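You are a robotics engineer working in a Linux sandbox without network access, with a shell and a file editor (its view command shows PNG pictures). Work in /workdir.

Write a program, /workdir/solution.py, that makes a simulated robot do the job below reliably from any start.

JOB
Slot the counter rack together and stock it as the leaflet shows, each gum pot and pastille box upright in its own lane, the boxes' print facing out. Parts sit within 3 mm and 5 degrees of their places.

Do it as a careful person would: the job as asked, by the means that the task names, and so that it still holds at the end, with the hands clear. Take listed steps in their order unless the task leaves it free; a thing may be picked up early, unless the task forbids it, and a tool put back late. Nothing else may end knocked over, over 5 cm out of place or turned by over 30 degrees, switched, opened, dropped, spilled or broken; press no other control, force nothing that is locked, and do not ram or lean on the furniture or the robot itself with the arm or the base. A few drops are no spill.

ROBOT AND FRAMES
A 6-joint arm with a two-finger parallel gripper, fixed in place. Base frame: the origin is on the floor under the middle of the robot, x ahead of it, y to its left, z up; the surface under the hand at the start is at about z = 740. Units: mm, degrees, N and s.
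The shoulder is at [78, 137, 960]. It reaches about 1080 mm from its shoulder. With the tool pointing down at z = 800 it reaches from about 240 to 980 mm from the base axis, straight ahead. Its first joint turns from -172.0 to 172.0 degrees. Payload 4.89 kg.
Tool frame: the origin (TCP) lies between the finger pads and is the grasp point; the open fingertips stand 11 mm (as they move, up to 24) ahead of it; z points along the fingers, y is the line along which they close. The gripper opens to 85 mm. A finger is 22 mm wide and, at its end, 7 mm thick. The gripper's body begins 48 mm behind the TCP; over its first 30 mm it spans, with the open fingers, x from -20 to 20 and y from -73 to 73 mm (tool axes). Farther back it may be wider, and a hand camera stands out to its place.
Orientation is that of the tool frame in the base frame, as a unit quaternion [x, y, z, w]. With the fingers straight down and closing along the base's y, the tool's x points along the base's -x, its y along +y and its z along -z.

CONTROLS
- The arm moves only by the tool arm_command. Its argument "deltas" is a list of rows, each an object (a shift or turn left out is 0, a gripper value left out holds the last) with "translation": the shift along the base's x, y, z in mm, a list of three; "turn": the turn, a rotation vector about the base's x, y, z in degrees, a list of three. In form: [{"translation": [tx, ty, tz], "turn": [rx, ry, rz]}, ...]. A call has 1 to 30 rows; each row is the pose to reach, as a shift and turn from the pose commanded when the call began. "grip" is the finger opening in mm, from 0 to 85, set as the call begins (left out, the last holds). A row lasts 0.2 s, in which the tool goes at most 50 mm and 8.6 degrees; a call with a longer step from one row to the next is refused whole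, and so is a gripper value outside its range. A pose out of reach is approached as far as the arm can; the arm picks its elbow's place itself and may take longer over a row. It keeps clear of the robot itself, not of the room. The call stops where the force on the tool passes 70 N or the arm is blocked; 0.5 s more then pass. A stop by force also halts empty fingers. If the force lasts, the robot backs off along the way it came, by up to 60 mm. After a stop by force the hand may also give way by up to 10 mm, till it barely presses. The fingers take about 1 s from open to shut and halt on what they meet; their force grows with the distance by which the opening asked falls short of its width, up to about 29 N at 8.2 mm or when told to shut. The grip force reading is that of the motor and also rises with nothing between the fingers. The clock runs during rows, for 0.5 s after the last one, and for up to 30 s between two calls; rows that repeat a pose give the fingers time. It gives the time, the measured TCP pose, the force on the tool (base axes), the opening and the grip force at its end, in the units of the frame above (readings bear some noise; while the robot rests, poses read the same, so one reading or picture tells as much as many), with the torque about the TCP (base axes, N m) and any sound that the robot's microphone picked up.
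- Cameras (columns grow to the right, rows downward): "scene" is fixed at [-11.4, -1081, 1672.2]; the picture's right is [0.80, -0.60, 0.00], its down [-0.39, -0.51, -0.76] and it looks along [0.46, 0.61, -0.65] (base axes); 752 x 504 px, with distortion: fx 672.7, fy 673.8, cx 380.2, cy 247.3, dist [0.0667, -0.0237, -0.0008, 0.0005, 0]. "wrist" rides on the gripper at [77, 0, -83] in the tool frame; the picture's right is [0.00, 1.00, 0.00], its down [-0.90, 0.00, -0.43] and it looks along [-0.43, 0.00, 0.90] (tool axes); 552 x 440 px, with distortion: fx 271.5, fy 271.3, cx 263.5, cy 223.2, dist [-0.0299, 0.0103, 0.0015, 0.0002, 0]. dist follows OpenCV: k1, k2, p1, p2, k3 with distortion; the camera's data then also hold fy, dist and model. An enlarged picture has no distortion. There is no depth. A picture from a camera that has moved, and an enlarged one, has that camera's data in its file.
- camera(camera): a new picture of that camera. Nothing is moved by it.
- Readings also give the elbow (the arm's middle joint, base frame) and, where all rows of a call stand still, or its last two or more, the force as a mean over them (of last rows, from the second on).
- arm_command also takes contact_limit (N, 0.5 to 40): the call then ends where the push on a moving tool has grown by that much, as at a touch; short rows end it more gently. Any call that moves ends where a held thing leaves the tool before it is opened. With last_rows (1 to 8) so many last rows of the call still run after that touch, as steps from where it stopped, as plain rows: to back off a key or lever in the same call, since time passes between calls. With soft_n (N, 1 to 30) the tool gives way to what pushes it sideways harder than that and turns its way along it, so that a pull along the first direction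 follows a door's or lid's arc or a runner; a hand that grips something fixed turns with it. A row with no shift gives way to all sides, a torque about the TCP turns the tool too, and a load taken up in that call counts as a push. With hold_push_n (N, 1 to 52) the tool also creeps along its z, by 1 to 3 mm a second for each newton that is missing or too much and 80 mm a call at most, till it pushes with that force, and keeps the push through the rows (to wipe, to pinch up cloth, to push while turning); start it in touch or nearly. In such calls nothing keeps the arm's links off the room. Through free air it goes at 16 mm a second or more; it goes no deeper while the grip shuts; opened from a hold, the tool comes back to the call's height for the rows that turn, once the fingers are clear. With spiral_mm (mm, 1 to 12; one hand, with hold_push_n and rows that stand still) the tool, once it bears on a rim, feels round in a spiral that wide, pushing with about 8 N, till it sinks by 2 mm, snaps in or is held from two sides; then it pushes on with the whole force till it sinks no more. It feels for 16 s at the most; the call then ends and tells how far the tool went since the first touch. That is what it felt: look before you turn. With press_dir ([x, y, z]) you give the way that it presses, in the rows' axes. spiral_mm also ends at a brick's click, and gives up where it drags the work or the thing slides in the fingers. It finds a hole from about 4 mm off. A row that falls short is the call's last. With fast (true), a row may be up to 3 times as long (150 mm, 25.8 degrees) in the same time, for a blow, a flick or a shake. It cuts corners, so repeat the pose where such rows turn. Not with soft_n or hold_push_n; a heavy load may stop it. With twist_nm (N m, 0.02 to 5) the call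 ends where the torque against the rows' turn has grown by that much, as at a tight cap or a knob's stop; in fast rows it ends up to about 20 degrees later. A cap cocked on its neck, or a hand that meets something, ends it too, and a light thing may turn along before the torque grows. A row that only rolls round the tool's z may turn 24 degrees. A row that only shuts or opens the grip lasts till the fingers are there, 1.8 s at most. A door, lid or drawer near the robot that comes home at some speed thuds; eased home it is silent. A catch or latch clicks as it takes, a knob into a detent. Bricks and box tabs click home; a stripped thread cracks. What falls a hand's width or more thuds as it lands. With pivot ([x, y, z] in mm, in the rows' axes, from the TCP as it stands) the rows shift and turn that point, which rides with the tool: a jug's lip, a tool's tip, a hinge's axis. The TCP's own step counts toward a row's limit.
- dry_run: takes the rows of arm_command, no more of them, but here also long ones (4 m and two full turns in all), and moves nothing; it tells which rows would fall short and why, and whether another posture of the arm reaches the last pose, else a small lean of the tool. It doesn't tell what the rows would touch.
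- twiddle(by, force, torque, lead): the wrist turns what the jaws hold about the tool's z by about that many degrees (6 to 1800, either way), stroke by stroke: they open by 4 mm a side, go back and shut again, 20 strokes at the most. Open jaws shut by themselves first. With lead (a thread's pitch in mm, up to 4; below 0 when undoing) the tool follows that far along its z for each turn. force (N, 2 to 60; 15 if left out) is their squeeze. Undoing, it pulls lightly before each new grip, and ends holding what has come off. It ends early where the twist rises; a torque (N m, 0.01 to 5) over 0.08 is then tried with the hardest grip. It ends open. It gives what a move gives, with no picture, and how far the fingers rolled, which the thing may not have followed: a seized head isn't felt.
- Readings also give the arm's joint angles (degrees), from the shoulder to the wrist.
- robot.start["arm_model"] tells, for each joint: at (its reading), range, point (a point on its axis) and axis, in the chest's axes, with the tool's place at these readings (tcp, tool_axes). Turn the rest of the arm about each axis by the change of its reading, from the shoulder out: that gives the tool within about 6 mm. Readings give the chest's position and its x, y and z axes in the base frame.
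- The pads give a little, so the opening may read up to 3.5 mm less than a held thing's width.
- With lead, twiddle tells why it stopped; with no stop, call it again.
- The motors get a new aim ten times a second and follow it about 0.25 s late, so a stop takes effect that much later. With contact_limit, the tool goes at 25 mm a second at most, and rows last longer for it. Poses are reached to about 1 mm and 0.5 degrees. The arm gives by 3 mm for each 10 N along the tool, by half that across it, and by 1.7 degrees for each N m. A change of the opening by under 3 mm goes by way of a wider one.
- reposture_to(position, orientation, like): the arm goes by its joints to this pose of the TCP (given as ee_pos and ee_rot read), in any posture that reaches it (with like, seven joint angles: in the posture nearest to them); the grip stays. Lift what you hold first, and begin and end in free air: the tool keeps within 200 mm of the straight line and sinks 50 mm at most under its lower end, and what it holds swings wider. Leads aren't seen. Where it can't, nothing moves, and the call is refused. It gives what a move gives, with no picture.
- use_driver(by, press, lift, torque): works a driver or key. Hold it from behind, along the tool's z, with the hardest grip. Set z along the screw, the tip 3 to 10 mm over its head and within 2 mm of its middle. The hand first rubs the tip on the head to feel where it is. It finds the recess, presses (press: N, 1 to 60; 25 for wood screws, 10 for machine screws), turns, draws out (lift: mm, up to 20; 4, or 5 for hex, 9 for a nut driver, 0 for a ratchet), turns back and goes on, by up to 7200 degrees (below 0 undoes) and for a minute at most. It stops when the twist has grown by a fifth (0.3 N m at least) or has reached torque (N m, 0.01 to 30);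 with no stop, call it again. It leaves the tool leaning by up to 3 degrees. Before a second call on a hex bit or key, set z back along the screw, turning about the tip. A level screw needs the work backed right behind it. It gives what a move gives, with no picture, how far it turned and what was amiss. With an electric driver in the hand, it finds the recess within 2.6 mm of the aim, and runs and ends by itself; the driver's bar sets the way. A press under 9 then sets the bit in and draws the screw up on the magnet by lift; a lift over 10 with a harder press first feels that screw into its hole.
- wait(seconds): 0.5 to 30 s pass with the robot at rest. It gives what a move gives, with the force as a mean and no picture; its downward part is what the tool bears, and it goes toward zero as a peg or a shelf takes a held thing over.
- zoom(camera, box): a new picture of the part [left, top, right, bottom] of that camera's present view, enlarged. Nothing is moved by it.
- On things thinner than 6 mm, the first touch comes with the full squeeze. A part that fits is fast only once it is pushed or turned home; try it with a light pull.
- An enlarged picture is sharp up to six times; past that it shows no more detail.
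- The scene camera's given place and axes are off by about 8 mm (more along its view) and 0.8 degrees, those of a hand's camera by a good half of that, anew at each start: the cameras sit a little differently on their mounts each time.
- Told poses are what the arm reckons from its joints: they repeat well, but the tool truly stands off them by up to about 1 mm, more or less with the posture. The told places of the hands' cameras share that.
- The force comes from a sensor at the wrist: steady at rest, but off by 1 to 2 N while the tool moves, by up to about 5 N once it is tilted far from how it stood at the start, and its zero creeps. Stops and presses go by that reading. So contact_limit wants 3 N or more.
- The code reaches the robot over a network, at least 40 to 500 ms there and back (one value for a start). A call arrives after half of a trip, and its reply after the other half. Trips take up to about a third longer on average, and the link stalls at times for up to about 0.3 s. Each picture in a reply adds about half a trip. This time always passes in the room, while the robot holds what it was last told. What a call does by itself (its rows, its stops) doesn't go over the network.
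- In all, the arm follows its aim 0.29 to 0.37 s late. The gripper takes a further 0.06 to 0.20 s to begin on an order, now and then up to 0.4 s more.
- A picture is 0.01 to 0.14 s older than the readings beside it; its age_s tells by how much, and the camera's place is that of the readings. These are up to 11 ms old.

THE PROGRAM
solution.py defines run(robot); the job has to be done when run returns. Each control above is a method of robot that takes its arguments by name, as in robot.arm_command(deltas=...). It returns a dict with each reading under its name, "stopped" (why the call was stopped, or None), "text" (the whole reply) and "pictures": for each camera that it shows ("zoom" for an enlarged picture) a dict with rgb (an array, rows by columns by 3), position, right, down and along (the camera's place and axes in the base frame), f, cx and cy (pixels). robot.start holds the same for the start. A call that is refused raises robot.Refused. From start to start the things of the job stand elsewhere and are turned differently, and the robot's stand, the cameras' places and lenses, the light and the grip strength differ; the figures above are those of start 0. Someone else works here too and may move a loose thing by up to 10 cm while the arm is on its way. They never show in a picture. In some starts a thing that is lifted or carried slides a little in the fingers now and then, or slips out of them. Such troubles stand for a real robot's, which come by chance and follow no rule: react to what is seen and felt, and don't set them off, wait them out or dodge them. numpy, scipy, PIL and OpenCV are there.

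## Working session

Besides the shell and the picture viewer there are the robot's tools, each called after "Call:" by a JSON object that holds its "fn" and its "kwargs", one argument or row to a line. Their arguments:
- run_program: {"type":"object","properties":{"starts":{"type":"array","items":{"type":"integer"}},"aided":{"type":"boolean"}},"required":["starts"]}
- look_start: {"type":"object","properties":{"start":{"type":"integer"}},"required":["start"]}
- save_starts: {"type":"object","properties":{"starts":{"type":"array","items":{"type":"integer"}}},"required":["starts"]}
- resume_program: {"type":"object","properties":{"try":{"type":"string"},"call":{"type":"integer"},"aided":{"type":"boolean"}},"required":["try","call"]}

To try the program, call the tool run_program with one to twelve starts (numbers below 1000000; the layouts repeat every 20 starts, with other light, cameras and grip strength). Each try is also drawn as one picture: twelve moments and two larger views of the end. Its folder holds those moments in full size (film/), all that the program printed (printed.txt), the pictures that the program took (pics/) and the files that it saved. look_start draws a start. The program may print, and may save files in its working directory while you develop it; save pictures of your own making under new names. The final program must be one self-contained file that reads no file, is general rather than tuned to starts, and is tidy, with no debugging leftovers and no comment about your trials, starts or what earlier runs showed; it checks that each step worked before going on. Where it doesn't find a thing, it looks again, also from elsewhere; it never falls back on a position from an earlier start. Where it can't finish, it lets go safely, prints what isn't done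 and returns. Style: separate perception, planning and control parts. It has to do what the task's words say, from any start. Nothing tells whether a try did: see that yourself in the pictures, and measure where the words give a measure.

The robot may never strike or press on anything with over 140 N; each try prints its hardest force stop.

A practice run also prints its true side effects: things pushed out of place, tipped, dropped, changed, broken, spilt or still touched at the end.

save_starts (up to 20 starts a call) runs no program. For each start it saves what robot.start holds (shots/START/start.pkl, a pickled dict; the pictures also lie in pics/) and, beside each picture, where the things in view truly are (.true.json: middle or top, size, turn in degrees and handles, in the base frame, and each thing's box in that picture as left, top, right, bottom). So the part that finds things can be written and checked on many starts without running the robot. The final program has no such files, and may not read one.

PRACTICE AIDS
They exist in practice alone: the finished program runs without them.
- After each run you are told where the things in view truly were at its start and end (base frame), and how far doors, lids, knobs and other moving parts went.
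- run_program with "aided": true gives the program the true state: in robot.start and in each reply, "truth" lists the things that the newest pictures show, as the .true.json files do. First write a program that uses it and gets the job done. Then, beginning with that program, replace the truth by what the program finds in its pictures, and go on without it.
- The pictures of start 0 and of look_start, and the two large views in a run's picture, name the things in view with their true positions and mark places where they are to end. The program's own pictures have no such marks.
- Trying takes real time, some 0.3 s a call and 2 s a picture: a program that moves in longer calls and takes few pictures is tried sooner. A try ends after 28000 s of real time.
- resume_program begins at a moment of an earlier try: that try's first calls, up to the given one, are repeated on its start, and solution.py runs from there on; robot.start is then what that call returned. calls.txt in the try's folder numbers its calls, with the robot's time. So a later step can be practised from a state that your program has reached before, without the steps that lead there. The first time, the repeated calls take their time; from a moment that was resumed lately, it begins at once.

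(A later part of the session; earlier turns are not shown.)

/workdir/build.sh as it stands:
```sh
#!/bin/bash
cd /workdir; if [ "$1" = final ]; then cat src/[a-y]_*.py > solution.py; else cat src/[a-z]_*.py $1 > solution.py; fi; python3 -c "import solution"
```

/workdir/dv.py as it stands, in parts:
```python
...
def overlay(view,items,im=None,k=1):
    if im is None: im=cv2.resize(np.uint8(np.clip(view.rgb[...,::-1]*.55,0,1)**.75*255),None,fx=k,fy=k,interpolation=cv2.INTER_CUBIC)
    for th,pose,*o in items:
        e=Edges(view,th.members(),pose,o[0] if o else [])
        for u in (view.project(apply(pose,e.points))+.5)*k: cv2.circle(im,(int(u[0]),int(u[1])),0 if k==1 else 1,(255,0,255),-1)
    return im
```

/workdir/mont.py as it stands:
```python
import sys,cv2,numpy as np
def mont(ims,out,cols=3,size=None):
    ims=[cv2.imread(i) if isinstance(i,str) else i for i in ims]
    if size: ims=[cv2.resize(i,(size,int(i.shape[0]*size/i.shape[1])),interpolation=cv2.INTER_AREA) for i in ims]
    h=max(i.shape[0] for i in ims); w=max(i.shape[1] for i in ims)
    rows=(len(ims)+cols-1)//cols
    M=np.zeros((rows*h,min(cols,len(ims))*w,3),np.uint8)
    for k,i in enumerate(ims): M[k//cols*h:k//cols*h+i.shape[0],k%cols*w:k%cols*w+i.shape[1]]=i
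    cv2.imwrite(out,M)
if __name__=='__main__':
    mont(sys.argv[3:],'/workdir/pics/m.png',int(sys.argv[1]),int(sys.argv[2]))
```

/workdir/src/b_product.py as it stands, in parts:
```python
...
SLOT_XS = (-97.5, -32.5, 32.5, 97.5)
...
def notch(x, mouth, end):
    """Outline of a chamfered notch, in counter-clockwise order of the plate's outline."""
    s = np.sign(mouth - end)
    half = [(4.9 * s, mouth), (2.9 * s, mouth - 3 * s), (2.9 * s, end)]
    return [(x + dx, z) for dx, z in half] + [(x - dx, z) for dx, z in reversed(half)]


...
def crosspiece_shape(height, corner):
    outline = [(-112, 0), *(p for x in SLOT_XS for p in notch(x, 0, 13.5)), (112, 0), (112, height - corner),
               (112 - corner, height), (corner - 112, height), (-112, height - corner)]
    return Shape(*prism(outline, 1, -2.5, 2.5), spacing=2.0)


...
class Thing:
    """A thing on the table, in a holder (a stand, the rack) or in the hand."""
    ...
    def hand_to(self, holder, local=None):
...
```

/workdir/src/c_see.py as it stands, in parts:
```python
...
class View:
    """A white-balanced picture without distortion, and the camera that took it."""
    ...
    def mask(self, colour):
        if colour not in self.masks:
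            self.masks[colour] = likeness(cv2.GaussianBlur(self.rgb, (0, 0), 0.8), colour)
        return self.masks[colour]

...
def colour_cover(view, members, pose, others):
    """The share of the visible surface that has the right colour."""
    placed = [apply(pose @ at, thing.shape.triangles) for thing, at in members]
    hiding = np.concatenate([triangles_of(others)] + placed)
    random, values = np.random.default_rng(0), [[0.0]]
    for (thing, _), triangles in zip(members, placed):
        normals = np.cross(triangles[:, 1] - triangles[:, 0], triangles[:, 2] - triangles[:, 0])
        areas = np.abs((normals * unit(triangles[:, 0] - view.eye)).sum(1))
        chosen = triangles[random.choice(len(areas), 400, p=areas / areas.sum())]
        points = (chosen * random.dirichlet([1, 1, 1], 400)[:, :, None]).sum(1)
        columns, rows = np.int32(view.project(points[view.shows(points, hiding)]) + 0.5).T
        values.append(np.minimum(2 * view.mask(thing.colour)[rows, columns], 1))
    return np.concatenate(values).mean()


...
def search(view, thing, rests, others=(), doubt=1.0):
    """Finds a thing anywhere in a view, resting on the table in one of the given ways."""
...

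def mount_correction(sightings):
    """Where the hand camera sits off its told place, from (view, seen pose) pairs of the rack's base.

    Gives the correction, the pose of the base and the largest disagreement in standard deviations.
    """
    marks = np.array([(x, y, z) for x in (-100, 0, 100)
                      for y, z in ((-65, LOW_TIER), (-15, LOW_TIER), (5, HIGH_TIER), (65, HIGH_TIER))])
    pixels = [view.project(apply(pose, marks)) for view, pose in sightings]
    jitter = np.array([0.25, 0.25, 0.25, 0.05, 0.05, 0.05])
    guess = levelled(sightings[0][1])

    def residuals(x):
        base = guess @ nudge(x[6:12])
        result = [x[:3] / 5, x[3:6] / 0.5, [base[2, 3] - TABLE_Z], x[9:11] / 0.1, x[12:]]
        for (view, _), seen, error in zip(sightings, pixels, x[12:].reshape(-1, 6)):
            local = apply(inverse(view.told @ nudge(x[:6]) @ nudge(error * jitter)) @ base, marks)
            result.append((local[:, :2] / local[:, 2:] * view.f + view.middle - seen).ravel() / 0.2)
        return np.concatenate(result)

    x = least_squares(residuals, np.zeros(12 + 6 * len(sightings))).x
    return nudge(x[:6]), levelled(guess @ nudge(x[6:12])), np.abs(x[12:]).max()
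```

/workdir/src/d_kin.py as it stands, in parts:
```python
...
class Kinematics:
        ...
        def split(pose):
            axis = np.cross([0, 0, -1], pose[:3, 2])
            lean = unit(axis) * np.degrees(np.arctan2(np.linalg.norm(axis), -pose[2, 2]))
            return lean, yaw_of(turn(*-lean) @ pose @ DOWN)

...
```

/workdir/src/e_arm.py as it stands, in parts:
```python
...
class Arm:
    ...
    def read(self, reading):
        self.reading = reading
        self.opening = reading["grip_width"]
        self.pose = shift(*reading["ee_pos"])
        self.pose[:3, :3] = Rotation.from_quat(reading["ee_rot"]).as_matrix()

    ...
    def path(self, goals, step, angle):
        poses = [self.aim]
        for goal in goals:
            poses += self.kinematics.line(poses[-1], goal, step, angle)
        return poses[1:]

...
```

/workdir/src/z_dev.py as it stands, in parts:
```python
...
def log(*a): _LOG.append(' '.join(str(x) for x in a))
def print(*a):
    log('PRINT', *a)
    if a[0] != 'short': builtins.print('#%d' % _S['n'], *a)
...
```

```bash
cd /workdir && cat >> dv.py <<'E'
class Run:
    def __init__(s,name):
        s.dir=glob.glob('/workdir/runs/'+name)[-1]; L=pickle.load(open(s.dir+'/log.pkl','rb')); s.fits=L['fits']
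        files=sorted(glob.glob(s.dir+'/pics/*_zoom.png'),key=lambda f:int(os.path.basename(f).split('_')[0]))
        ps=[p for p in L['pics'] if p['n']]
        for p,f in zip(ps,files): p['file']=f
        s.pics={p['n']:p for p in ps}
    def view(s,n):
        p=s.pics[n]; v=View(dict(p['picture'],rgb=cv2.imread(p['file'])[...,::-1]),p['white'],p['correction'],p['hand']); v.n=n; v.tool=p['tool']; v.truth=p['truth']; return v
    def raw(s,n): return cv2.imread(s.pics[n]['file'])
    def case(s,k):
        f=s.fits[k]
        def mkT(x):
            t=Thing(*x[:3])
            for kind,c,l in x[3]: Thing(kind,c).hand_to(t,l)
            return t
        return s.view(f['n']),mkT(f['thing']),f,[mkT(o) for o in f['others']]
    def show(s,k,pose=None):
        v,t,f,o=s.case(k); return overlay(v,[(t,f['result'] if pose is None else pose,o)])
E
cat > show.py <<'E'
# show.py cols size run:pN run:fK ...
from dv import *
import sys
ims=[];R={}
for a in sys.argv[3:]:
    if ':' in a: name,a=a.split(':')
    r=R.setdefault(name,Run(name)); ims.append(r.raw(int(a[1:])) if a[0]=='p' else r.show(int(a[1:])))
mont(ims,'/workdir/pics/m.png',int(sys.argv[1]),int(sys.argv[2]))
E
python3 show.py 3 552 011_start5:f63 p126 f55 p26 p62 p110; ls runs/011_start5/pics | wc -l
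```

```text
76
```

View /workdir/pics/m.png

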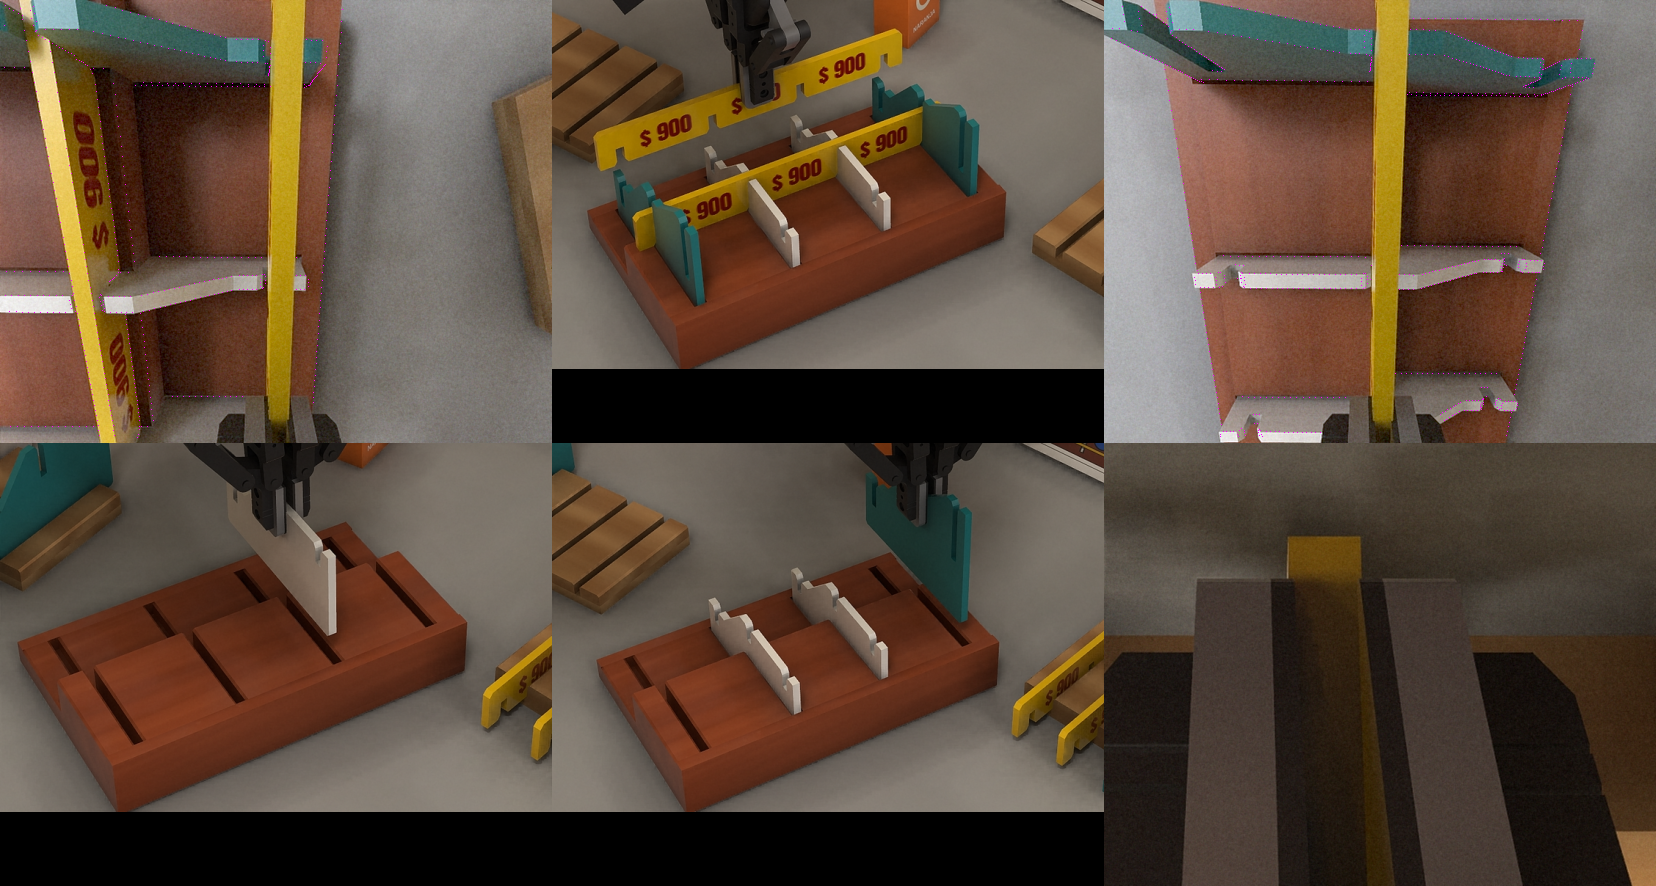

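```bash
cd /workdir && python3 - <<'E'
s=open('src/c_see.py').read()
s=s.replace('''    random, values = np.random.default_rng(0), [[0.0]]
''','''    random, right, shown = np.random.default_rng(0), 0.0, 1e-6
''').replace('''        values.append(np.minimum(2 * view.mask(thing.colour)[rows, columns], 1))
    return np.concatenate(values).mean()
''','''        weight = areas.sum() * (0.1 if thing.colour == "white" else 1)
        right += weight * np.minimum(2 * view.mask(thing.colour)[rows, columns], 1).sum()
        shown += weight * len(rows)
    return right / shown
''')
open('src/c_see.py','w').write(s)
s=open('src/b_product.py').read()
s=s.replace('''    outline = [(-112, 0), *(p for x in SLOT_XS for p in notch(x, 0, 13.5)), (112, 0), (112, height - corner),
               (112 - corner, height), (corner - 112, height), (-112, height - corner)]''','''    outline = [(-112, 2), (-110, 0), *(p for x in SLOT_XS for p in notch(x, 0, 13.5)), (110, 0), (112, 2),
               (112, height - corner), (112 - corner, height), (corner - 112, height), (-112, height - corner)]''')
open('src/b_product.py','w').write(s)
E
cat > sum.py <<'E'
# sum.py RUNPREFIX : anomalies in logs
import sys,glob,re,numpy as np
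for d in sorted(glob.glob('runs/'+sys.argv[1]+'*')):
    L=open(d+'/log.txt').read().split('\n'); print('=====',d,L[-2]); n='';step='';shorts=[];on=False
    for l in L:
        if l.startswith('#'): n=l.split()[0]
        if l.startswith('>> ') and len(l.split())>2: step=l[3:]
        if 'mount_corr' in l: on=True
        bad=False
        m=re.search(r'e(\d\.\d+) c(\d\.\d+)( true-est \[(.*)\] yaw (\S+) tilt (\d+)/(\S+))?',l)
        if m and on and 'search' not in l:
            bad=float(m[1])<0.6 or float(m[2])<0.55
            if m[3]: bad|=np.abs(np.array(m[4].split(),float)).max()>2.2 or abs(float(m[6])-float(m[7]))>1.5
        if 'PRINT short' in l: shorts.append('%.1f'%float(l.split()[2])); continue
        if 'stopped' in l and ('TOUCH' not in l or '-t' in sys.argv) or 'PRINT TROUBLE' in l or 'Error' in l or 'sound' in l or 'NOTE' in l: bad=True
        if bad: print(n,step,'|',re.sub(r'\s+',' ',l)[:170])
    print('short',' '.join(shorts))
E
./build.sh
```

```text
(no output)
```

Call:
{"fn": "run_program", "kwargs": {
  "starts": [5,0,1,3,6,7],
  "aided": true
}}

```text
start 5: the program ran to its end; ended at 365 s after 176 calls; force stops 0; side effects: cr pack purple is still touched; picture: runs/012_start5/film.png
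truly, at the start (base frame, mm): rack base middle [606.0, -167.0, 761.0], turned 156.0 degrees; side panel middle [626.0, 132.0, 795.0], turned 1.0 degrees; lane divider middle [628.0, 56.0, 778.0], turned 1.0 degrees; lane divider middle [627.0, 94.0, 778.0], turned 1.0 degrees; side panel middle [628.0, 18.0, 795.0], turned 1.0 degrees; price rail middle [756.0, -336.0, 762.0], turned -7.0 degrees; price rail middle [751.0, -374.0, 762.0], turned -7.0 degrees; header board middle [746.0, -412.0, 813.0], turned -7.0 degrees; gum pot middle [870.0, -592.0, 775.0], turned 175.0 degrees; gum pot middle [478.0, -449.0, 775.0], turned -61.0 degrees; gum pot middle [849.0, -516.0, 775.0], turned 31.0 degrees; pastille box middle [840.0, -92.0, 780.0], turned 3.0 degrees; pastille box middle [773.0, 198.0, 780.0], turned -17.0 degrees; pastille box middle [861.0, 47.0, 780.0], turned 97.0 degrees; grooved stand middle [627.0, 75.0, 749.0], turned -89.0 degrees
truly, at the end (base frame, mm): rack base middle [606.0, -167.0, 761.0], turned 156.0 degrees; side panel middle [517.0, -128.0, 795.0], turned -114.0 degrees; lane divider middle [636.0, -181.0, 778.0], turned -114.0 degrees; lane divider middle [577.0, -154.0, 778.0], turned -114.0 degrees; side panel middle [695.0, -207.0, 795.0], turned -114.0 degrees; price rail middle [606.0, -168.0, 797.0], turned -24.0 degrees; price rail middle [628.0, -119.0, 772.0], turned -24.0 degrees; header board middle [585.0, -216.0, 848.0], turned -24.0 degrees; gum pot middle [870.0, -592.0, 775.0], turned 175.0 degrees; gum pot middle [478.0, -449.0, 775.0], turned -61.0 degrees; gum pot middle [849.0, -516.0, 775.0], turned 31.0 degrees; pastille box middle [840.0, -92.0, 780.0], turned 3.0 degrees; pastille box middle [537.0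, -162.0, 872.0], turned -22.0 degrees; grooved stand middle [627.0, 75.0, 749.0], turned -89.0 degrees; grooved stand middle [751.0, -374.0, 749.0], turned -97.0 degrees
#162 TROUBLE take the fingers did not close on the purple box
#162 the fingers did not close on the purple box
#174 TROUBLE put the brown base is not where it was
#174 the brown base is not where it was

start 0: the program ran to its end; ended at 657 s after 316 calls; force stops 0; side effects: cr pack orange broken; cr pack red broken; cr pot pink is still touched; picture: runs/012_start0/film.png
truly, at the start (base frame, mm): rack base middle [570.0, -216.0, 761.0], turned 2.0 degrees; side panel middle [705.0, 53.0, 795.0], turned -27.0 degrees; lane divider middle [670.0, -14.0, 778.0], turned -27.0 degrees; lane divider middle [688.0, 19.0, 778.0], turned -27.0 degrees; side panel middle [653.0, -48.0, 795.0], turned -27.0 degrees; price rail middle [679.0, -395.0, 762.0], turned 34.0 degrees; price rail middle [700.0, -427.0, 762.0], turned 34.0 degrees; header board middle [722.0, -458.0, 813.0], turned 34.0 degrees; gum pot middle [441.0, -526.0, 775.0], turned 79.0 degrees; gum pot middle [625.0, -585.0, 775.0], turned -167.0 degrees; gum pot middle [513.0, -676.0, 775.0], turned -89.0 degrees; pastille box middle [641.0, 270.0, 780.0], turned -69.0 degrees; pastille box middle [703.0, 156.0, 780.0], turned -47.0 degrees; pastille box middle [746.0, -225.0, 780.0], turned 31.0 degrees; grooved stand middle [679.0, 3.0, 749.0], turned -117.0 degrees
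truly, at the end (base frame, mm): rack base middle [570.0, -216.0, 761.0], turned 2.0 degrees; side panel middle [668.0, -213.0, 795.0], turned 92.0 degrees; lane divider middle [537.0, -217.0, 778.0], turned 92.0 degrees; lane divider middle [602.0, -215.0, 778.0], turned 92.0 degrees; side panel middle [472.0, -219.0, 795.0], turned 92.0 degrees; price rail middle [570.0, -215.0, 797.0], turned 2.0 degrees; price rail middle [700.0, -427.0, 762.0], turned 34.0 degrees; header board middle [568.0, -163.0, 848.0], turned 2.0 degrees; gum pot middle [508.0, -244.0, 796.0], turned -97.0 degrees; gum pot middle [574.0, -245.0, 793.0], turned -45.0 degrees; gum pot middle [635.0, -242.0, 793.0], turned 52.0 degrees; pastille box middle [701.0, 158.0, 780.0], turned -47.0 degrees; pastille box middle [746.0, -225.0, 780.0], turned 31.0 degrees; grooved stand middle [700.0, -427.0, 749.0], turned -56.0 degrees
#110 TROUBLE take the yellow rail is not where it was
#110 the yellow rail is not where it was
#114 TROUBLE take the yellow rail is not where it was
#114 the yellow rail is not where it was
#118 TROUBLE take the yellow rail is not where it was
#118 the yellow rail is not where it was
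#122 TROUBLE take the yellow rail is not where it was
#122 the yellow rail is not where it was
#149 TROUBLE take the purple box is not where it was
#149 the purple box is not where it was
#153 TROUBLE take the purple box is not where it was
#153 the purple box is not where it was
#157 TROUBLE take the purple box is not where it was
#157 the purple box is not where it was
#161 TROUBLE take the purple box is not where it was
#161 the purple box is not where it was
#170 TROUBLE take the fingers did not close on the red box
#170 the fingers did not close on the red box
#179 TROUBLE take the fingers did not close on the red box
#179 the fingers did not close on the red box
#188 TROUBLE take the fingers did not close on the red box
#188 the fingers did not close on the red box
#197 TROUBLE take the fingers did not close on the red box
#197 the fingers did not close on the red box
#206 TROUBLE take the fingers did not close on the orange box
#206 the fingers did not close on the orange box
#215 TROUBLE take the fingers did not close on the orange box
#215 the fingers did not close on the orange box
#224 TROUBLE take the fingers did not close on the orange box
#224 the fingers did not close on the orange box
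#228 TROUBLE take the orange box is not where it was
#228 the orange box is not where it was
#314 TROUBLE sink it did not go in
#314 it did not go in

start 1: the program ran to its end; ended at 55 s after 26 calls; force stops 0; side effects: none; picture: runs/012_start1/film.png
truly, at the start (base frame, mm): rack base middle [600.0, 236.0, 761.0], turned 31.0 degrees; side panel middle [496.0, 534.0, 795.0], turned 3.0 degrees; lane divider middle [500.0, 458.0, 778.0], turned 3.0 degrees; lane divider middle [498.0, 496.0, 778.0], turned 3.0 degrees; side panel middle [502.0, 420.0, 795.0], turned 3.0 degrees; price rail middle [711.0, 36.0, 762.0], turned 8.0 degrees; price rail middle [716.0, -1.0, 762.0], turned 8.0 degrees; header board middle [721.0, -39.0, 813.0], turned 8.0 degrees; gum pot middle [531.0, -262.0, 775.0], turned -45.0 degrees; gum pot middle [776.0, -268.0, 775.0], turned 61.0 degrees; gum pot middle [589.0, -154.0, 775.0], turned -115.0 degrees; pastille box middle [616.0, 575.0, 780.0], turned -155.0 degrees; pastille box middle [707.0, 502.0, 780.0], turned -73.0 degrees; pastille box middle [538.0, 654.0, 780.0], turned 89.0 degrees; grooved stand middle [716.0, -1.0, 749.0], turned -82.0 degrees
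truly, at the end (base frame, mm): rack base middle [600.0, 236.0, 761.0], turned 31.0 degrees; side panel middle [496.0, 534.0, 795.0], turned 3.0 degrees; lane divider middle [549.0, 333.0, 742.0], turned 26.0 degrees; lane divider middle [498.0, 496.0, 778.0], turned 3.0 degrees; side panel middle [502.0, 420.0, 795.0], turned 3.0 degrees; price rail middle [711.0, 36.0, 762.0], turned 8.0 degrees; price rail middle [716.0, -1.0, 762.0], turned 8.0 degrees; header board middle [721.0, -39.0, 813.0], turned 8.0 degrees; gum pot middle [531.0, -262.0, 775.0], turned -45.0 degrees; gum pot middle [776.0, -268.0, 775.0], turned 61.0 degrees; gum pot middle [589.0, -154.0, 775.0], turned -115.0 degrees; pastille box middle [616.0, 575.0, 780.0], turned -155.0 degrees; pastille box middle [707.0, 502.0, 780.0], turned -73.0 degrees; pastille box middle [538.0, 654.0, 780.0], turned 89.0 degrees; grooved stand middle [499.0, 477.0, 749.0], turned -87.0 degrees; leaflet middle [895.0, 302.0, 873.0], turned -93.0 degrees
#24 ['heard: thud', 'stopped in row 17: the held thing left the tool; the commanded pose is now the measured one']
#24 TROUBLE put the arm was stopped on its way
#24 the arm was stopped on its way

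start 3: the program ran to its end; ended at 740 s after 313 calls; force stops 0; side effects: cr pack orange broken; cr pack red broken; cr pack purple broken; picture: runs/012_start3/film.png
truly, at the start (base frame, mm): rack base middle [551.0, -123.0, 761.0], turned -84.0 degrees; side panel middle [565.0, 187.0, 795.0], turned 16.0 degrees; lane divider middle [586.0, 114.0, 778.0], turned 16.0 degrees; lane divider middle [575.0, 150.0, 778.0], turned 16.0 degrees; side panel middle [596.0, 77.0, 795.0], turned 16.0 degrees; price rail middle [490.0, -335.0, 762.0], turned 32.0 degrees; price rail middle [510.0, -367.0, 762.0], turned 32.0 degrees; header board middle [530.0, -399.0, 813.0], turned 32.0 degrees; gum pot middle [580.0, -567.0, 775.0], turned 59.0 degrees; gum pot middle [804.0, -174.0, 775.0], turned -48.0 degrees; gum pot middle [728.0, -501.0, 775.0], turned -130.0 degrees; pastille box middle [389.0, 191.0, 780.0], turned 82.0 degrees; pastille box middle [704.0, 27.0, 780.0], turned 49.0 degrees; pastille box middle [724.0, 307.0, 780.0], turned 155.0 degrees; grooved stand middle [510.0, -367.0, 749.0], turned -58.0 degrees
truly, at the end (base frame, mm): rack base middle [551.0, -123.0, 761.0], turned -84.0 degrees; side panel middle [560.0, -221.0, 795.0], turned 6.0 degrees; lane divider middle [547.0, -91.0, 778.0], turned 6.0 degrees; lane divider middle [554.0, -156.0, 778.0], turned 6.0 degrees; side panel middle [541.0, -27.0, 795.0], turned 6.0 degrees; price rail middle [552.0, -124.0, 797.0], turned -84.0 degrees; price rail middle [498.0, -129.0, 772.0], turned -84.0 degrees; header board middle [604.0, -119.0, 848.0], turned -84.0 degrees; gum pot middle [516.0, -61.0, 793.0], turned 152.0 degrees; gum pot middle [523.0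, -127.0, 793.0], turned -41.0 degrees; gum pot middle [529.0, -191.0, 793.0], turned -94.0 degrees; pastille box middle [389.0, 186.0, 780.0], turned 82.0 degrees; pastille box middle [703.0, 26.0, 780.0], turned 49.0 degrees; pastille box middle [721.0, 309.0, 780.0], turned 154.0 degrees; grooved stand middle [510.0, -367.0, 749.0], turned -58.0 degrees; grooved stand middle [580.0, 132.0, 749.0], turned -74.0 degrees
#164 TROUBLE take the fingers did not close on the purple box
#164 the fingers did not close on the purple box
#173 TROUBLE take the fingers did not close on the purple box
#173 the fingers did not close on the purple box
#182 TROUBLE take the fingers did not close on the purple box
#182 the fingers did not close on the purple box
#191 TROUBLE take the fingers did not close on the purple box
#191 the fingers did not close on the purple box
#200 TROUBLE take the fingers did not close on the red box
#200 the fingers did not close on the red box
#209 TROUBLE take the fingers did not close on the red box
#209 the fingers did not close on the red box
#218 TROUBLE take the fingers did not close on the red box
#218 the fingers did not close on the red box
#227 TROUBLE take the fingers did not close on the red box
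#227 the fingers did not close on the red box
#236 TROUBLE take the fingers did not close on the orange box
#236 the fingers did not close on the orange box
#245 TROUBLE take the fingers did not close on the orange box
#245 the fingers did not close on the orange box
#249 TROUBLE take the orange box is not where it was
#249 the orange box is not where it was
#258 TROUBLE take the fingers did not close on the orange box
#258 the fingers did not close on the orange box

start 6: the program ran to its end; ended at 690 s after 292 calls; force stops 0; side effects: cr pack orange broken; cr pack red broken; picture: runs/012_start6/film.png
truly, at the start (base frame, mm): rack base middle [692.0, -329.0, 761.0], turned 82.0 degrees; side panel middle [419.0, -47.0, 795.0], turned 20.0 degrees; lane divider middle [445.0, -118.0, 778.0], turned 20.0 degrees; lane divider middle [432.0, -82.0, 778.0], turned 20.0 degrees; side panel middle [458.0, -154.0, 795.0], turned 20.0 degrees; price rail middle [620.0, -500.0, 762.0], turned 1.0 degrees; price rail middle [620.0, -538.0, 762.0], turned 1.0 degrees; header board middle [621.0, -576.0, 813.0], turned 1.0 degrees; gum pot middle [552.0, -720.0, 775.0], turned -64.0 degrees; gum pot middle [465.0, -598.0, 775.0], turned -97.0 degrees; gum pot middle [518.0, -388.0, 775.0], turned -94.0 degrees; pastille box middle [719.0, -134.0, 780.0], turned 130.0 degrees; pastille box middle [747.0, -43.0, 780.0], turned 19.0 degrees; pastille box middle [488.0, 53.0, 780.0], turned 174.0 degrees; grooved stand middle [438.0, -100.0, 749.0], turned -70.0 degrees
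truly, at the end (base frame, mm): rack base middle [692.0, -329.0, 761.0], turned 82.0 degrees; side panel middle [707.0, -233.0, 795.0], turned 172.0 degrees; lane divider middle [687.0, -361.0, 778.0], turned 172.0 degrees; lane divider middle [697.0, -297.0, 778.0], turned 172.0 degrees; side panel middle [678.0, -426.0, 795.0], turned 172.0 degrees; price rail middle [691.0, -329.0, 797.0], turned -98.0 degrees; price rail middle [620.0, -538.0, 762.0], turned 1.0 degrees; header board middle [640.0, -322.0, 848.0], turned -98.0 degrees; gum pot middle [712.0, -397.0, 793.0], turned -171.0 degrees; gum pot middle [719.0, -335.0, 793.0], turned 174.0 degrees; gum pot middle [733.0, -269.0, 793.0], turned -94.0 degrees; pastille box middle [716.0, -129.0, 780.0], turned 129.0 degrees; pastille box middle [744.0, -44.0, 780.0], turned 19.0 degrees; pastille box middle [488.0, 53.0, 780.0], turned 174.0 degrees; leaflet middle [936.0, -392.0, 873.0], turned -85.0 degrees; grooved stand middle [620.0, -538.0, 749.0], turned -89.0 degrees
#122 TROUBLE shift_rail no room at the end of the rail
#122 no room at the end of the rail
#124 TROUBLE shift_rail no room at the end of the rail
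#124 no room at the end of the rail
#126 TROUBLE shift_rail no room at the end of the rail
#126 no room at the end of the rail
#128 TROUBLE shift_rail no room at the end of the rail
#128 no room at the end of the rail
#149 TROUBLE take the purple box is not where it was
#149 the purple box is not where it was
#153 TROUBLE take the purple box is not where it was
#153 the purple box is not where it was
#157 TROUBLE take the purple box is not where it was
#157 the purple box is not where it was
#161 TROUBLE take the purple box is not where it was
#161 the purple box is not where it was
#170 TROUBLE take the fingers did not close on the red box
#170 the fingers did not close on the red box
#179 TROUBLE take the fingers did not close on the red box
#179 the fingers did not close on the red box
#188 TROUBLE take the fingers did not close on the red box
#188 the fingers did not close on the red box
#197 TROUBLE take the fingers did not close on the red box
#197 the fingers did not close on the red box
#206 TROUBLE take the fingers did not close on the orange box
#206 the fingers did not close on the orange box
#210 TROUBLE take the orange box is not where it was
#210 the orange box is not where it was
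#219 TROUBLE take the fingers did not close on the orange box
#219 the fingers did not close on the orange box
#228 TROUBLE take the fingers did not close on the orange box
#228 the fingers did not close on the orange box

start 7: the program ran to its end; ended at 638 s after 295 calls; force stops 0; side effects: cr pack orange broken; cr pack red broken; cr pack purple broken; cr pot green is still touched; picture: runs/012_start7/film.png
truly, at the start (base frame, mm): rack base middle [505.0, -234.0, 761.0], turned -100.0 degrees; side panel middle [527.0, 99.0, 795.0], turned 13.0 degrees; lane divider middle [544.0, 25.0, 778.0], turned 13.0 degrees; lane divider middle [535.0, 62.0, 778.0], turned 13.0 degrees; side panel middle [552.0, -12.0, 795.0], turned 13.0 degrees; price rail middle [682.0, -428.0, 762.0], turned -12.0 degrees; price rail middle [674.0, -465.0, 762.0], turned -12.0 degrees; header board middle [666.0, -503.0, 813.0], turned -12.0 degrees; gum pot middle [496.0, -476.0, 775.0], turned 13.0 degrees; gum pot middle [677.0, -219.0, 775.0], turned 177.0 degrees; gum pot middle [473.0, -619.0, 775.0], turned -172.0 degrees; pastille box middle [805.0, 85.0, 780.0], turned 157.0 degrees; pastille box middle [429.0, 155.0, 780.0], turned 168.0 degrees; pastille box middle [581.0, 206.0, 780.0], turned 121.0 degrees; grooved stand middle [539.0, 43.0, 749.0], turned -77.0 degrees
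truly, at the end (base frame, mm): rack base middle [505.0, -234.0, 761.0], turned -100.0 degrees; side panel middle [487.0, -330.0, 795.0], turned -10.0 degrees; lane divider middle [510.0, -202.0, 778.0], turned -10.0 degrees; lane divider middle [498.0, -266.0, 778.0], turned -10.0 degrees; side panel middle [522.0, -138.0, 795.0], turned -10.0 degrees; price rail middle [505.0, -234.0, 797.0], turned -100.0 degrees; price rail middle [674.0, -466.0, 762.0], turned -12.0 degrees; header board middle [557.0, -243.0, 848.0], turned -100.0 degrees; gum pot middle [496.0, -476.0, 775.0], turned 13.0 degrees; gum pot middle [475.0, -232.0, 796.0], turned 178.0 degrees; gum pot middle [465.0, -292.0, 793.0], turned -131.0 degrees; pastille box middle [796.0, 89.0, 780.0], turned 157.0 degrees; pastille box middle [579.0, 209.0, 780.0], turned 122.0 degrees; grooved stand middle [539.0, 43.0, 749.0], turned -77.0 degrees; grooved stand middle [674.0, -466.0, 749.0], turned -102.0 degrees
#107 TROUBLE shift_rail no room at the end of the rail
#107 no room at the end of the rail
#109 TROUBLE shift_rail no room at the end of the rail
#109 no room at the end of the rail
#111 TROUBLE shift_rail no room at the end of the rail
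#111 no room at the end of the rail
#113 TROUBLE shift_rail no room at the end of the rail
#113 no room at the end of the rail
#139 TROUBLE take the fingers did not close on the purple box
#139 the fingers did not close on the purple box
#148 TROUBLE take the fingers did not close on the purple box
#148 the fingers did not close on the purple box
#157 TROUBLE take the fingers did not close on the purple box
#157 the fingers did not close on the purple box
#166 TROUBLE take the fingers did not close on the purple box
#166 the fingers did not close on the purple box
#175 TROUBLE take the fingers did not close on the red box
#175 the fingers did not close on the red box
#184 TROUBLE take the fingers did not close on the red box
#184 the fingers did not close on the red box
#193 TROUBLE take the fingers did not close on the red box
#193 the fingers did not close on the red box
#202 TROUBLE take the fingers did not close on the red box
#202 the fingers did not close on the red box
#211 TROUBLE take the fingers did not close on the orange box
#211 the fingers did not close on the orange box
#220 TROUBLE take the fingers did not close on the orange box
#220 the fingers did not close on the orange box
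#229 TROUBLE take the fingers did not close on the orange box
#229 the fingers did not close on the orange box
#238 TROUBLE take the fingers did not close on the orange box
#238 the fingers did not close on the orange box
#293 TROUBLE sink it did not go in
#293 it did not go in
```

```bash
cd /workdir; python3 sum.py 012
```

```text
===== runs/012_start0 cpu 30.303022222
#110 take yellow rail |  fit56 wood rail stand [ 0.45 0.32 0.08 -0.02 -0.01 0.03] e0.77 c0.45 true-est [-0.5 -0.4 0. ] yaw -0.2 tilt 0/0.0
#110 take yellow rail | PRINT TROUBLE take the yellow rail is not where it was
#114 take yellow rail |  fit58 wood rail stand [ 0.37 0.24 -0.01 -0.04 -0. -0.08] e0.79 c0.45 true-est [-0.6 -0.4 0. ] yaw -0.2 tilt 0/0.0
#114 take yellow rail | PRINT TROUBLE take the yellow rail is not where it was
#118 take yellow rail |  fit60 wood rail stand [ 0.5 0.14 -0.11 -0.03 -0.02 -0.08] e0.78 c0.46 true-est [-0.5 -0.3 0.1] yaw -0.2 tilt 0/0.0
#118 take yellow rail | PRINT TROUBLE take the yellow rail is not where it was
#122 take yellow rail |  fit62 wood rail stand [ 0.36 0.15 -0.13 -0.05 -0.01 -0.09] e0.79 c0.46 true-est [-0.6 -0.5 0.1] yaw -0.1 tilt 0/0.0
#122 take yellow rail | PRINT TROUBLE take the yellow rail is not where it was
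#134 put teal header brown base |  fit67 teal header [-0. -0.01 -0. -0. 0. 0.01] e0.99 c0.54 true-est [ 0.1 -0.4 0.2] yaw 0.3 tilt 0/0.2
#149 take purple box |  fit69 purple box [ 0.5 -0.19 -0.48 -0. -0.01 0.32] e0.47 c0.59 true-est [0.4 0.3 0.5] yaw 0.5 tilt 0/0.0
#149 take purple box | PRINT TROUBLE take the purple box is not where it was
#153 take purple box |  fit71 purple box [ 0.55 -0.4 -0.35 -0.01 -0.01 -0.23] e0.47 c0.60 true-est [0.4 0.4 0.4] yaw 0.6 tilt 0/0.0
#153 take purple box | PRINT TROUBLE take the purple box is not where it was
#157 take purple box |  fit73 purple box [ 0.44 -0.4 -0.28 -0. -0.01 -0.55] e0.47 c0.59 true-est [0.5 0.5 0.3] yaw 0.5 tilt 0/0.0
#157 take purple box | PRINT TROUBLE take the purple box is not where it was
#161 take purple box |  fit75 purple box [ 0.28 -0.9 -0.33 -0.01 -0.01 -0.02] e0.47 c0.59 true-est [0.3 0.8 0.3] yaw 0.5 tilt 0/0.0
#161 take purple box | PRINT TROUBLE take the purple box is not where it was
#170 take red box | PRINT TROUBLE take the fingers did not close on the red box
#174 take red box |  fit79 red box [-0.47 -0.94 -0.81 -0. -0. 0.6 ] e0.66 c0.81 true-est [2.5 0. 0.8] yaw 0.3 tilt 0/0.0
#179 take red box | PRINT TROUBLE take the fingers did not close on the red box
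#183 take red box |  fit81 red box [-0.16 -0.81 -0.77 -0.01 -0.09 0.32] e0.65 c0.82 true-est [-3.3 0. 0.8] yaw 0.3 tilt 0/0.1
#188 take red box | PRINT TROUBLE take the fingers did not close on the red box
#192 take red box |  fit83 red box [-0.22 -0.81 -0.75 -0.01 -0.07 0.23] e0.65 c0.82 true-est [-3.4 -0. 0.8] yaw 0.3 tilt 0/0.1
#197 take red box | PRINT TROUBLE take the fingers did not close on the red box
#206 take orange box | PRINT TROUBLE take the fingers did not close on the orange box
#215 take orange box | PRINT TROUBLE take the fingers did not close on the orange box
#219 take orange box |  fit89 orange box [ 0.09 -0.47 -0.66 0.01 0.05 0.23] e0.59 c0.80 true-est [1.5 0.6 0.7] yaw -0.5 tilt 0/0.0
#224 take orange box | PRINT TROUBLE take the fingers did not close on the orange box
#228 take orange box |  fit91 orange box [ 0.08 -3.36 0.27 0.02 -0.05 4.97] e0.44 c0.80 true-est [ 1.1 5.8 -0.3] yaw 5.9 tilt 0/0.1
#228 take orange box | PRINT TROUBLE take the orange box is not where it was
#241 put blue pot brown base |  fit95 blue pot [-0.61 0.57 -0. -0. 0. -0. ] e0.44 c0.94 true-est [ 0.2 -0.5 -1.7] yaw -19.5 tilt 1/0.9
#254 take green pot |  fit98 green pot [ 0.72 -0.23 0. 0. 0. 0. ] e0.59 c0.89 true-est [ 0.7 0.4 -1.9] yaw -27.4 tilt 0/0.2
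#258 put green pot brown base |  fit99 green pot [-0.87 0.24 -0. -0.01 0. -0.01] e0.41 c0.95 true-est [ 0.3 -0.5 -2. ] yaw -27.0 tilt 0/0.3
#288 put pink pot brown base |  fit103 pink pot [-0.37 0.62 -0. 0.01 0. 0.01] e0.46 c0.86 true-est [-0.3 -0.2 -1.5] yaw -28.6 tilt 1/0.6
#314 put pink pot brown base | PRINT TROUBLE sink it did not go in
short 0.9 0.8 0.7 -0.7 -0.6 -1.2 1.4 1.8
===== runs/012_start1 cpu 12.207645303
#24 put white divider brown base | #24 arm 28 t 54.3 [539.0, 337.1, 971.1] F [0.0, 0.0, -0.1] w 0.0 j6 -40.5 heard: thud; stopped in row 17: the held thing left the tool
#24 put white divider brown base | PRINT TROUBLE put the arm was stopped on its way
#24 put white divider brown base | PRINT the arm was stopped on its way
short 
===== runs/012_start3 cpu 28.484157946
#118 take yellow rail |  fit61 yellow rail [ 0. -0. -0. 0. 0. 0.] e0.00 c0.00 true-est [0.4 0.1 0.9] yaw 0.4 tilt 0/0.3
#164 take purple box | PRINT TROUBLE take the fingers did not close on the purple box
#173 take purple box | PRINT TROUBLE take the fingers did not close on the purple box
#182 take purple box | PRINT TROUBLE take the fingers did not close on the purple box
#191 take purple box | PRINT TROUBLE take the fingers did not close on the purple box
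#200 take red box | PRINT TROUBLE take the fingers did not close on the red box
#209 take red box | PRINT TROUBLE take the fingers did not close on the red box
#218 take red box | PRINT TROUBLE take the fingers did not close on the red box
#222 take red box |  fit86 red box [-0.68 1.04 -0.82 -0.02 -0.04 0.61] e0.66 c0.80 true-est [-2.6 -1.6 0.8] yaw 0.2 tilt 0/0.0
#227 take red box | PRINT TROUBLE take the fingers did not close on the red box
#236 take orange box | PRINT TROUBLE take the fingers did not close on the orange box
#240 take orange box |  fit90 orange box [-0.94 0.54 -0.28 0.05 -0.07 0.17] e0.54 c0.66 true-est [-2.4 -0.6 0.3] yaw 0.4 tilt 0/0.1
#245 take orange box | PRINT TROUBLE take the fingers did not close on the orange box
#249 take orange box |  fit92 orange box [-0.5 0.47 -0.21 0.04 -0.07 0.15] e0.50 c0.62 true-est [-3. -0.3 0.2] yaw 0.4 tilt 0/0.1
#249 take orange box | PRINT TROUBLE take the orange box is not where it was
#253 take orange box |  fit94 orange box [-1.19 0.4 -0.33 0.12 -0.07 0.33] e0.56 c0.62 true-est [-2.7 -0.2 0.3] yaw 0.4 tilt 0/0.1
#258 take orange box | PRINT TROUBLE take the fingers did not close on the orange box
#266 take blue pot |  fit97 blue pot [-0.03 -0.02 0. -0.01 0. -0. ] e0.58 c0.88 true-est [-0.1 0.7 -1.7] yaw 9.6 tilt 0/0.2
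#270 put blue pot brown base |  fit98 blue pot [ 0.23 -0.03 0. -0.01 -0. -0. ] e0.26 c0.85 true-est [ 0.7 0.4 -1.9] yaw 10.2 tilt 1/1.0
#287 put green pot brown base |  fit102 green pot [ 0.76 0.03 -0. 0. 0. -0. ] e0.36 c0.79 true-est [ 0.7 -0.2 -1.4] yaw -25.6 tilt 1/0.3
#300 take pink pot |  fit105 pink pot [-0.02 0.04 0. -0. -0. 0. ] e0.57 c0.81 true-est [-0.5 0.2 -1.2] yaw 26.2 tilt 0/0.2
#304 put pink pot brown base |  fit106 pink pot [-0.71 -0.18 -0. 0.01 0. 0. ] e0.41 c0.92 true-est [-0.3 -0. -1.1] yaw 26.3 tilt 0/0.3
short 1.3 0.6 1.1 0.3 0.2 0.7 -1.3 0.9 0.4 0.3
===== runs/012_start5 cpu 21.393637246
#113 take yellow rail |  fit58 yellow rail [ 1.33 -0.08 0. 0. -0. -0.03] e0.85 c0.37 true-est [ 0.5 -0.1 0.3] yaw 0.1 tilt 0/0.1
#162 take purple box | PRINT TROUBLE take the fingers did not close on the purple box
#170 take purple box |  fit72 purple box [-2.05 0.96 -0. -0.04 -0. -0.02] e0.46 c0.70 true-est [ 1.1 -4.2 -1. ] yaw 2.6 tilt 0/0.1
#174 put purple box brown base |  fit73 purple box [-2.32 0.77 -0. -0.02 -0. -0.02] e0.47 c0.52 true-est [ 1.4 -3.8 -0.6] yaw 1.9 tilt 1/0.8
#174 put purple box brown base |  fit74 brown base [-0.43 0.33 0.12 0.05 0.22 0.01] e0.55 c0.42 true-est [ 1.2 0.6 -0.1] yaw -0.1 tilt 0/0.2
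#174 put purple box brown base | PRINT TROUBLE put the brown base is not where it was
short 0.7 0.3 0.8 -0.2 0.0 0.8 -1.4
===== runs/012_start6 cpu 28.432121298
#68 take teal side panel |  fit42 teal side panel [-0.65 0.24 -0. 0.01 0. 0.17] e0.45 c0.65 true-est [ 0.3 0.8 -0.3] yaw 0.3 tilt 0/0.2
#93 take teal side panel |  fit47 teal side panel [-0.62 0.28 -0. 0.02 0. 0.09] e0.51 c0.69 true-est [ 0.3 0.6 -0.2] yaw 0.3 tilt 0/0.3
#98 put teal side panel brown base |  fit48 teal side panel [ 0.11 -0.08 -0. 0. 0. 0.08] e0.53 c0.92 true-est [ 0.6 0.1 -0.4] yaw -0.3 tilt 0/0.3
#122 shift_rail yellow rail | PRINT TROUBLE shift_rail no room at the end of the rail
#124 shift_rail yellow rail | PRINT TROUBLE shift_rail no room at the end of the rail
#126 shift_rail yellow rail | PRINT TROUBLE shift_rail no room at the end of the rail
#128 shift_rail yellow rail | PRINT TROUBLE shift_rail no room at the end of the rail
#149 take purple box |  fit64 purple box [ 0.04 -0.1 -0.48 0.01 0.07 -0.07] e0.43 c0.75 true-est [-0.3 0.3 0.5] yaw -0.4 tilt 0/0.1
#149 take purple box | PRINT TROUBLE take the purple box is not where it was
#153 take purple box |  fit66 purple box [-0.22 -0.58 -0.43 -0.01 0.06 0.24] e0.46 c0.76 true-est [-0.2 0.5 0.4] yaw -0.4 tilt 0/0.1
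#153 take purple box | PRINT TROUBLE take the purple box is not where it was
#157 take purple box |  fit68 purple box [ 0.08 0.11 -0.32 -0.04 0.07 0.49] e0.46 c0.74 true-est [-0.2 0. 0.3] yaw -0.1 tilt 0/0.1
#157 take purple box | PRINT TROUBLE take the purple box is not where it was
#161 take purple box |  fit70 purple box [-0.11 0.09 -0.31 -0.05 0.09 0.32] e0.48 c0.73 true-est [-0.2 0. 0.3] yaw -0.2 tilt 0/0.1
#161 take purple box | PRINT TROUBLE take the purple box is not where it was
#170 take red box | PRINT TROUBLE take the fingers did not close on the red box
#179 take red box | PRINT TROUBLE take the fingers did not close on the red box
#188 take red box | PRINT TROUBLE take the fingers did not close on the red box
#197 take red box | PRINT TROUBLE take the fingers did not close on the red box
#206 take orange box | PRINT TROUBLE take the fingers did not close on the orange box
#210 take orange box |  fit82 orange box [-4.3 0.76 0.03 0.05 -0.01 -0.29] e0.35 c0.48 true-est [ 1.4 -0.3 -0. ] yaw -0.2 tilt 0/0.1
#210 take orange box | PRINT TROUBLE take the orange box is not where it was
#214 take orange box |  fit84 orange box [ 4.89 -0.61 -0.78 0.04 0.02 1.15] e0.58 c0.81 true-est [-1.9 0.9 0.8] yaw -0.1 tilt 0/0.0
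#219 take orange box | PRINT TROUBLE take the fingers did not close on the orange box
#223 take orange box |  fit86 orange box [ 0.3 -0.86 -0.68 0.05 -0.01 1.34] e0.51 c0.75 true-est [-3.7 0.7 0.7] yaw 0.0 tilt 0/0.0
#228 take orange box | PRINT TROUBLE take the fingers did not close on the orange box
#240 put blue pot brown base |  fit90 blue pot [-0.26 -0.53 0. -0.01 -0. -0.01] e0.47 c0.76 true-est [ 0.1 0.2 -2.1] yaw -44.4 tilt 1/0.5
#240 put blue pot brown base |  fit91 brown base [ 0.29 -1.36 -0.03 0.32 -0.08 0.12] e0.62 c0.74 true-est [-0. 2.4 -0.9] yaw 0.5 tilt 0/0.3
#257 put green pot brown base |  fit94 green pot [-0.77 -0.82 -0. 0.01 0. -0. ] e0.50 c0.84 true-est [-0.4 0.9 -1.6] yaw -27.6 tilt 0/0.3
#279 take pink pot |  fit97 pink pot [ 1. 0.36 0. 0.01 0. -0. ] e0.58 c0.87 true-est [ 0.1 -0.1 -1.7] yaw -2.8 tilt 0/0.2
#283 put pink pot brown base |  fit99 brown base [ 0.19 -0.45 0.21 -0.19 -0.09 0.05] e0.60 c0.60 true-est [-0. 2.4 -0.1] yaw 0.6 tilt 0/0.2
short -0.0 -0.1 0.2 -0.8 -0.5 -0.8 1.0 2.1 1.7
===== runs/012_start7 cpu 25.970006942
#107 shift_rail yellow rail | PRINT TROUBLE shift_rail no room at the end of the rail
#109 shift_rail yellow rail | PRINT TROUBLE shift_rail no room at the end of the rail
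#111 shift_rail yellow rail | PRINT TROUBLE shift_rail no room at the end of the rail
#113 shift_rail yellow rail | PRINT TROUBLE shift_rail no room at the end of the rail
#121 take teal header |  fit58 teal header [ 0.05 0.08 -0. 0. 0. -0.18] e0.99 c0.39 true-est [-0.1 -0.4 -0.7] yaw -0.1 tilt 0/0.3
#125 put teal header brown base |  fit59 teal header [ 0. 0.1 -0. 0. 0. -0.15] e0.96 c0.44 true-est [ 0.1 0.4 -0.9] yaw 0.1 tilt 0/0.1
#139 take purple box | PRINT TROUBLE take the fingers did not close on the purple box
#143 take purple box |  fit63 purple box [ 4.77 0.9 -0.7 -0.05 -0.01 -1.19] e0.67 c0.80 true-est [-2.4 -0.9 0.7] yaw 0.3 tilt 0/0.1
#148 take purple box | PRINT TROUBLE take the fingers did not close on the purple box
#152 take purple box |  fit65 purple box [ 0.2 0.8 -0.64 -0.06 0.06 -1.23] e0.65 c0.77 true-est [ 2.7 -0.3 0.6] yaw 0.1 tilt 0/0.1
#157 take purple box | PRINT TROUBLE take the fingers did not close on the purple box
#161 take purple box |  fit67 purple box [-0.02 1.29 -0.65 -0.05 0.06 -1.09] e0.64 c0.74 true-est [ 3.9 -1.2 0.7] yaw 0.3 tilt 0/0.1
#166 take purple box | PRINT TROUBLE take the fingers did not close on the purple box
#175 take red box | PRINT TROUBLE take the fingers did not close on the red box
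#179 take red box |  fit71 red box [ 0.73 1.09 -0.72 -0.02 0.05 1.05] e0.65 c0.77 true-est [ 3.6 -0.8 0.7] yaw -0.3 tilt 0/0.1
#184 take red box | PRINT TROUBLE take the fingers did not close on the red box
#188 take red box |  fit73 red box [-0.21 1.01 -0.63 -0.03 -0.01 0.52] e0.61 c0.66 true-est [-5.1 -0.3 0.6] yaw -0.3 tilt 0/0.0
#193 take red box | PRINT TROUBLE take the fingers did not close on the red box
#197 take red box |  fit75 red box [-0.39 0.91 -0.63 -0.02 -0.01 0.78] e0.60 c0.66 true-est [-5.6 -0.4 0.6] yaw 0.3 tilt 0/0.0
#202 take red box | PRINT TROUBLE take the fingers did not close on the red box
#211 take orange box | PRINT TROUBLE take the fingers did not close on the orange box
#215 take orange box |  fit79 orange box [-0.04 1.12 -0.65 -0.01 0.06 0.63] e0.65 c0.75 true-est [ 3.2 -0.4 0.7] yaw 0.1 tilt 0/0.1
#220 take orange box | PRINT TROUBLE take the fingers did not close on the orange box
#224 take orange box |  fit81 orange box [ 0.37 0.93 -0.71 0.01 0.05 0.74] e0.65 c0.73 true-est [ 3.5 -0.6 0.7] yaw 0.1 tilt 0/0.1
#229 take orange box | PRINT TROUBLE take the fingers did not close on the orange box
#233 take orange box |  fit83 orange box [ 0.3 0.95 -0.59 -0.02 0.05 0.5 ] e0.62 c0.68 true-est [ 4.2 -0.7 0.6] yaw 0.0 tilt 0/0.1
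#238 take orange box | PRINT TROUBLE take the fingers did not close on the orange box
#250 put blue pot brown base |  fit87 blue pot [ 0.21 -0.19 0. -0.01 -0. -0.02] e0.32 c0.90 true-est [-0.6 0.1 -1.1] yaw -11.0 tilt 1/0.8
#263 take green pot |  fit90 green pot [ 0.68 0.01 0.01 0.01 0. -0.02] e0.59 c0.85 true-est [ 1. -0. -2.] yaw 28.0 tilt 0/0.1
#267 put green pot brown base |  fit91 green pot [-0.03 -0.02 0. -0.01 -0. -0.01] e0.39 c0.84 true-est [ 0.7 -0.7 -2. ] yaw 27.9 tilt 0/0.1
#293 put green pot brown base | PRINT TROUBLE sink it did not go in
short 1.3 0.1 -0.3 -0.2 -0.2 -0.3 1.2
```

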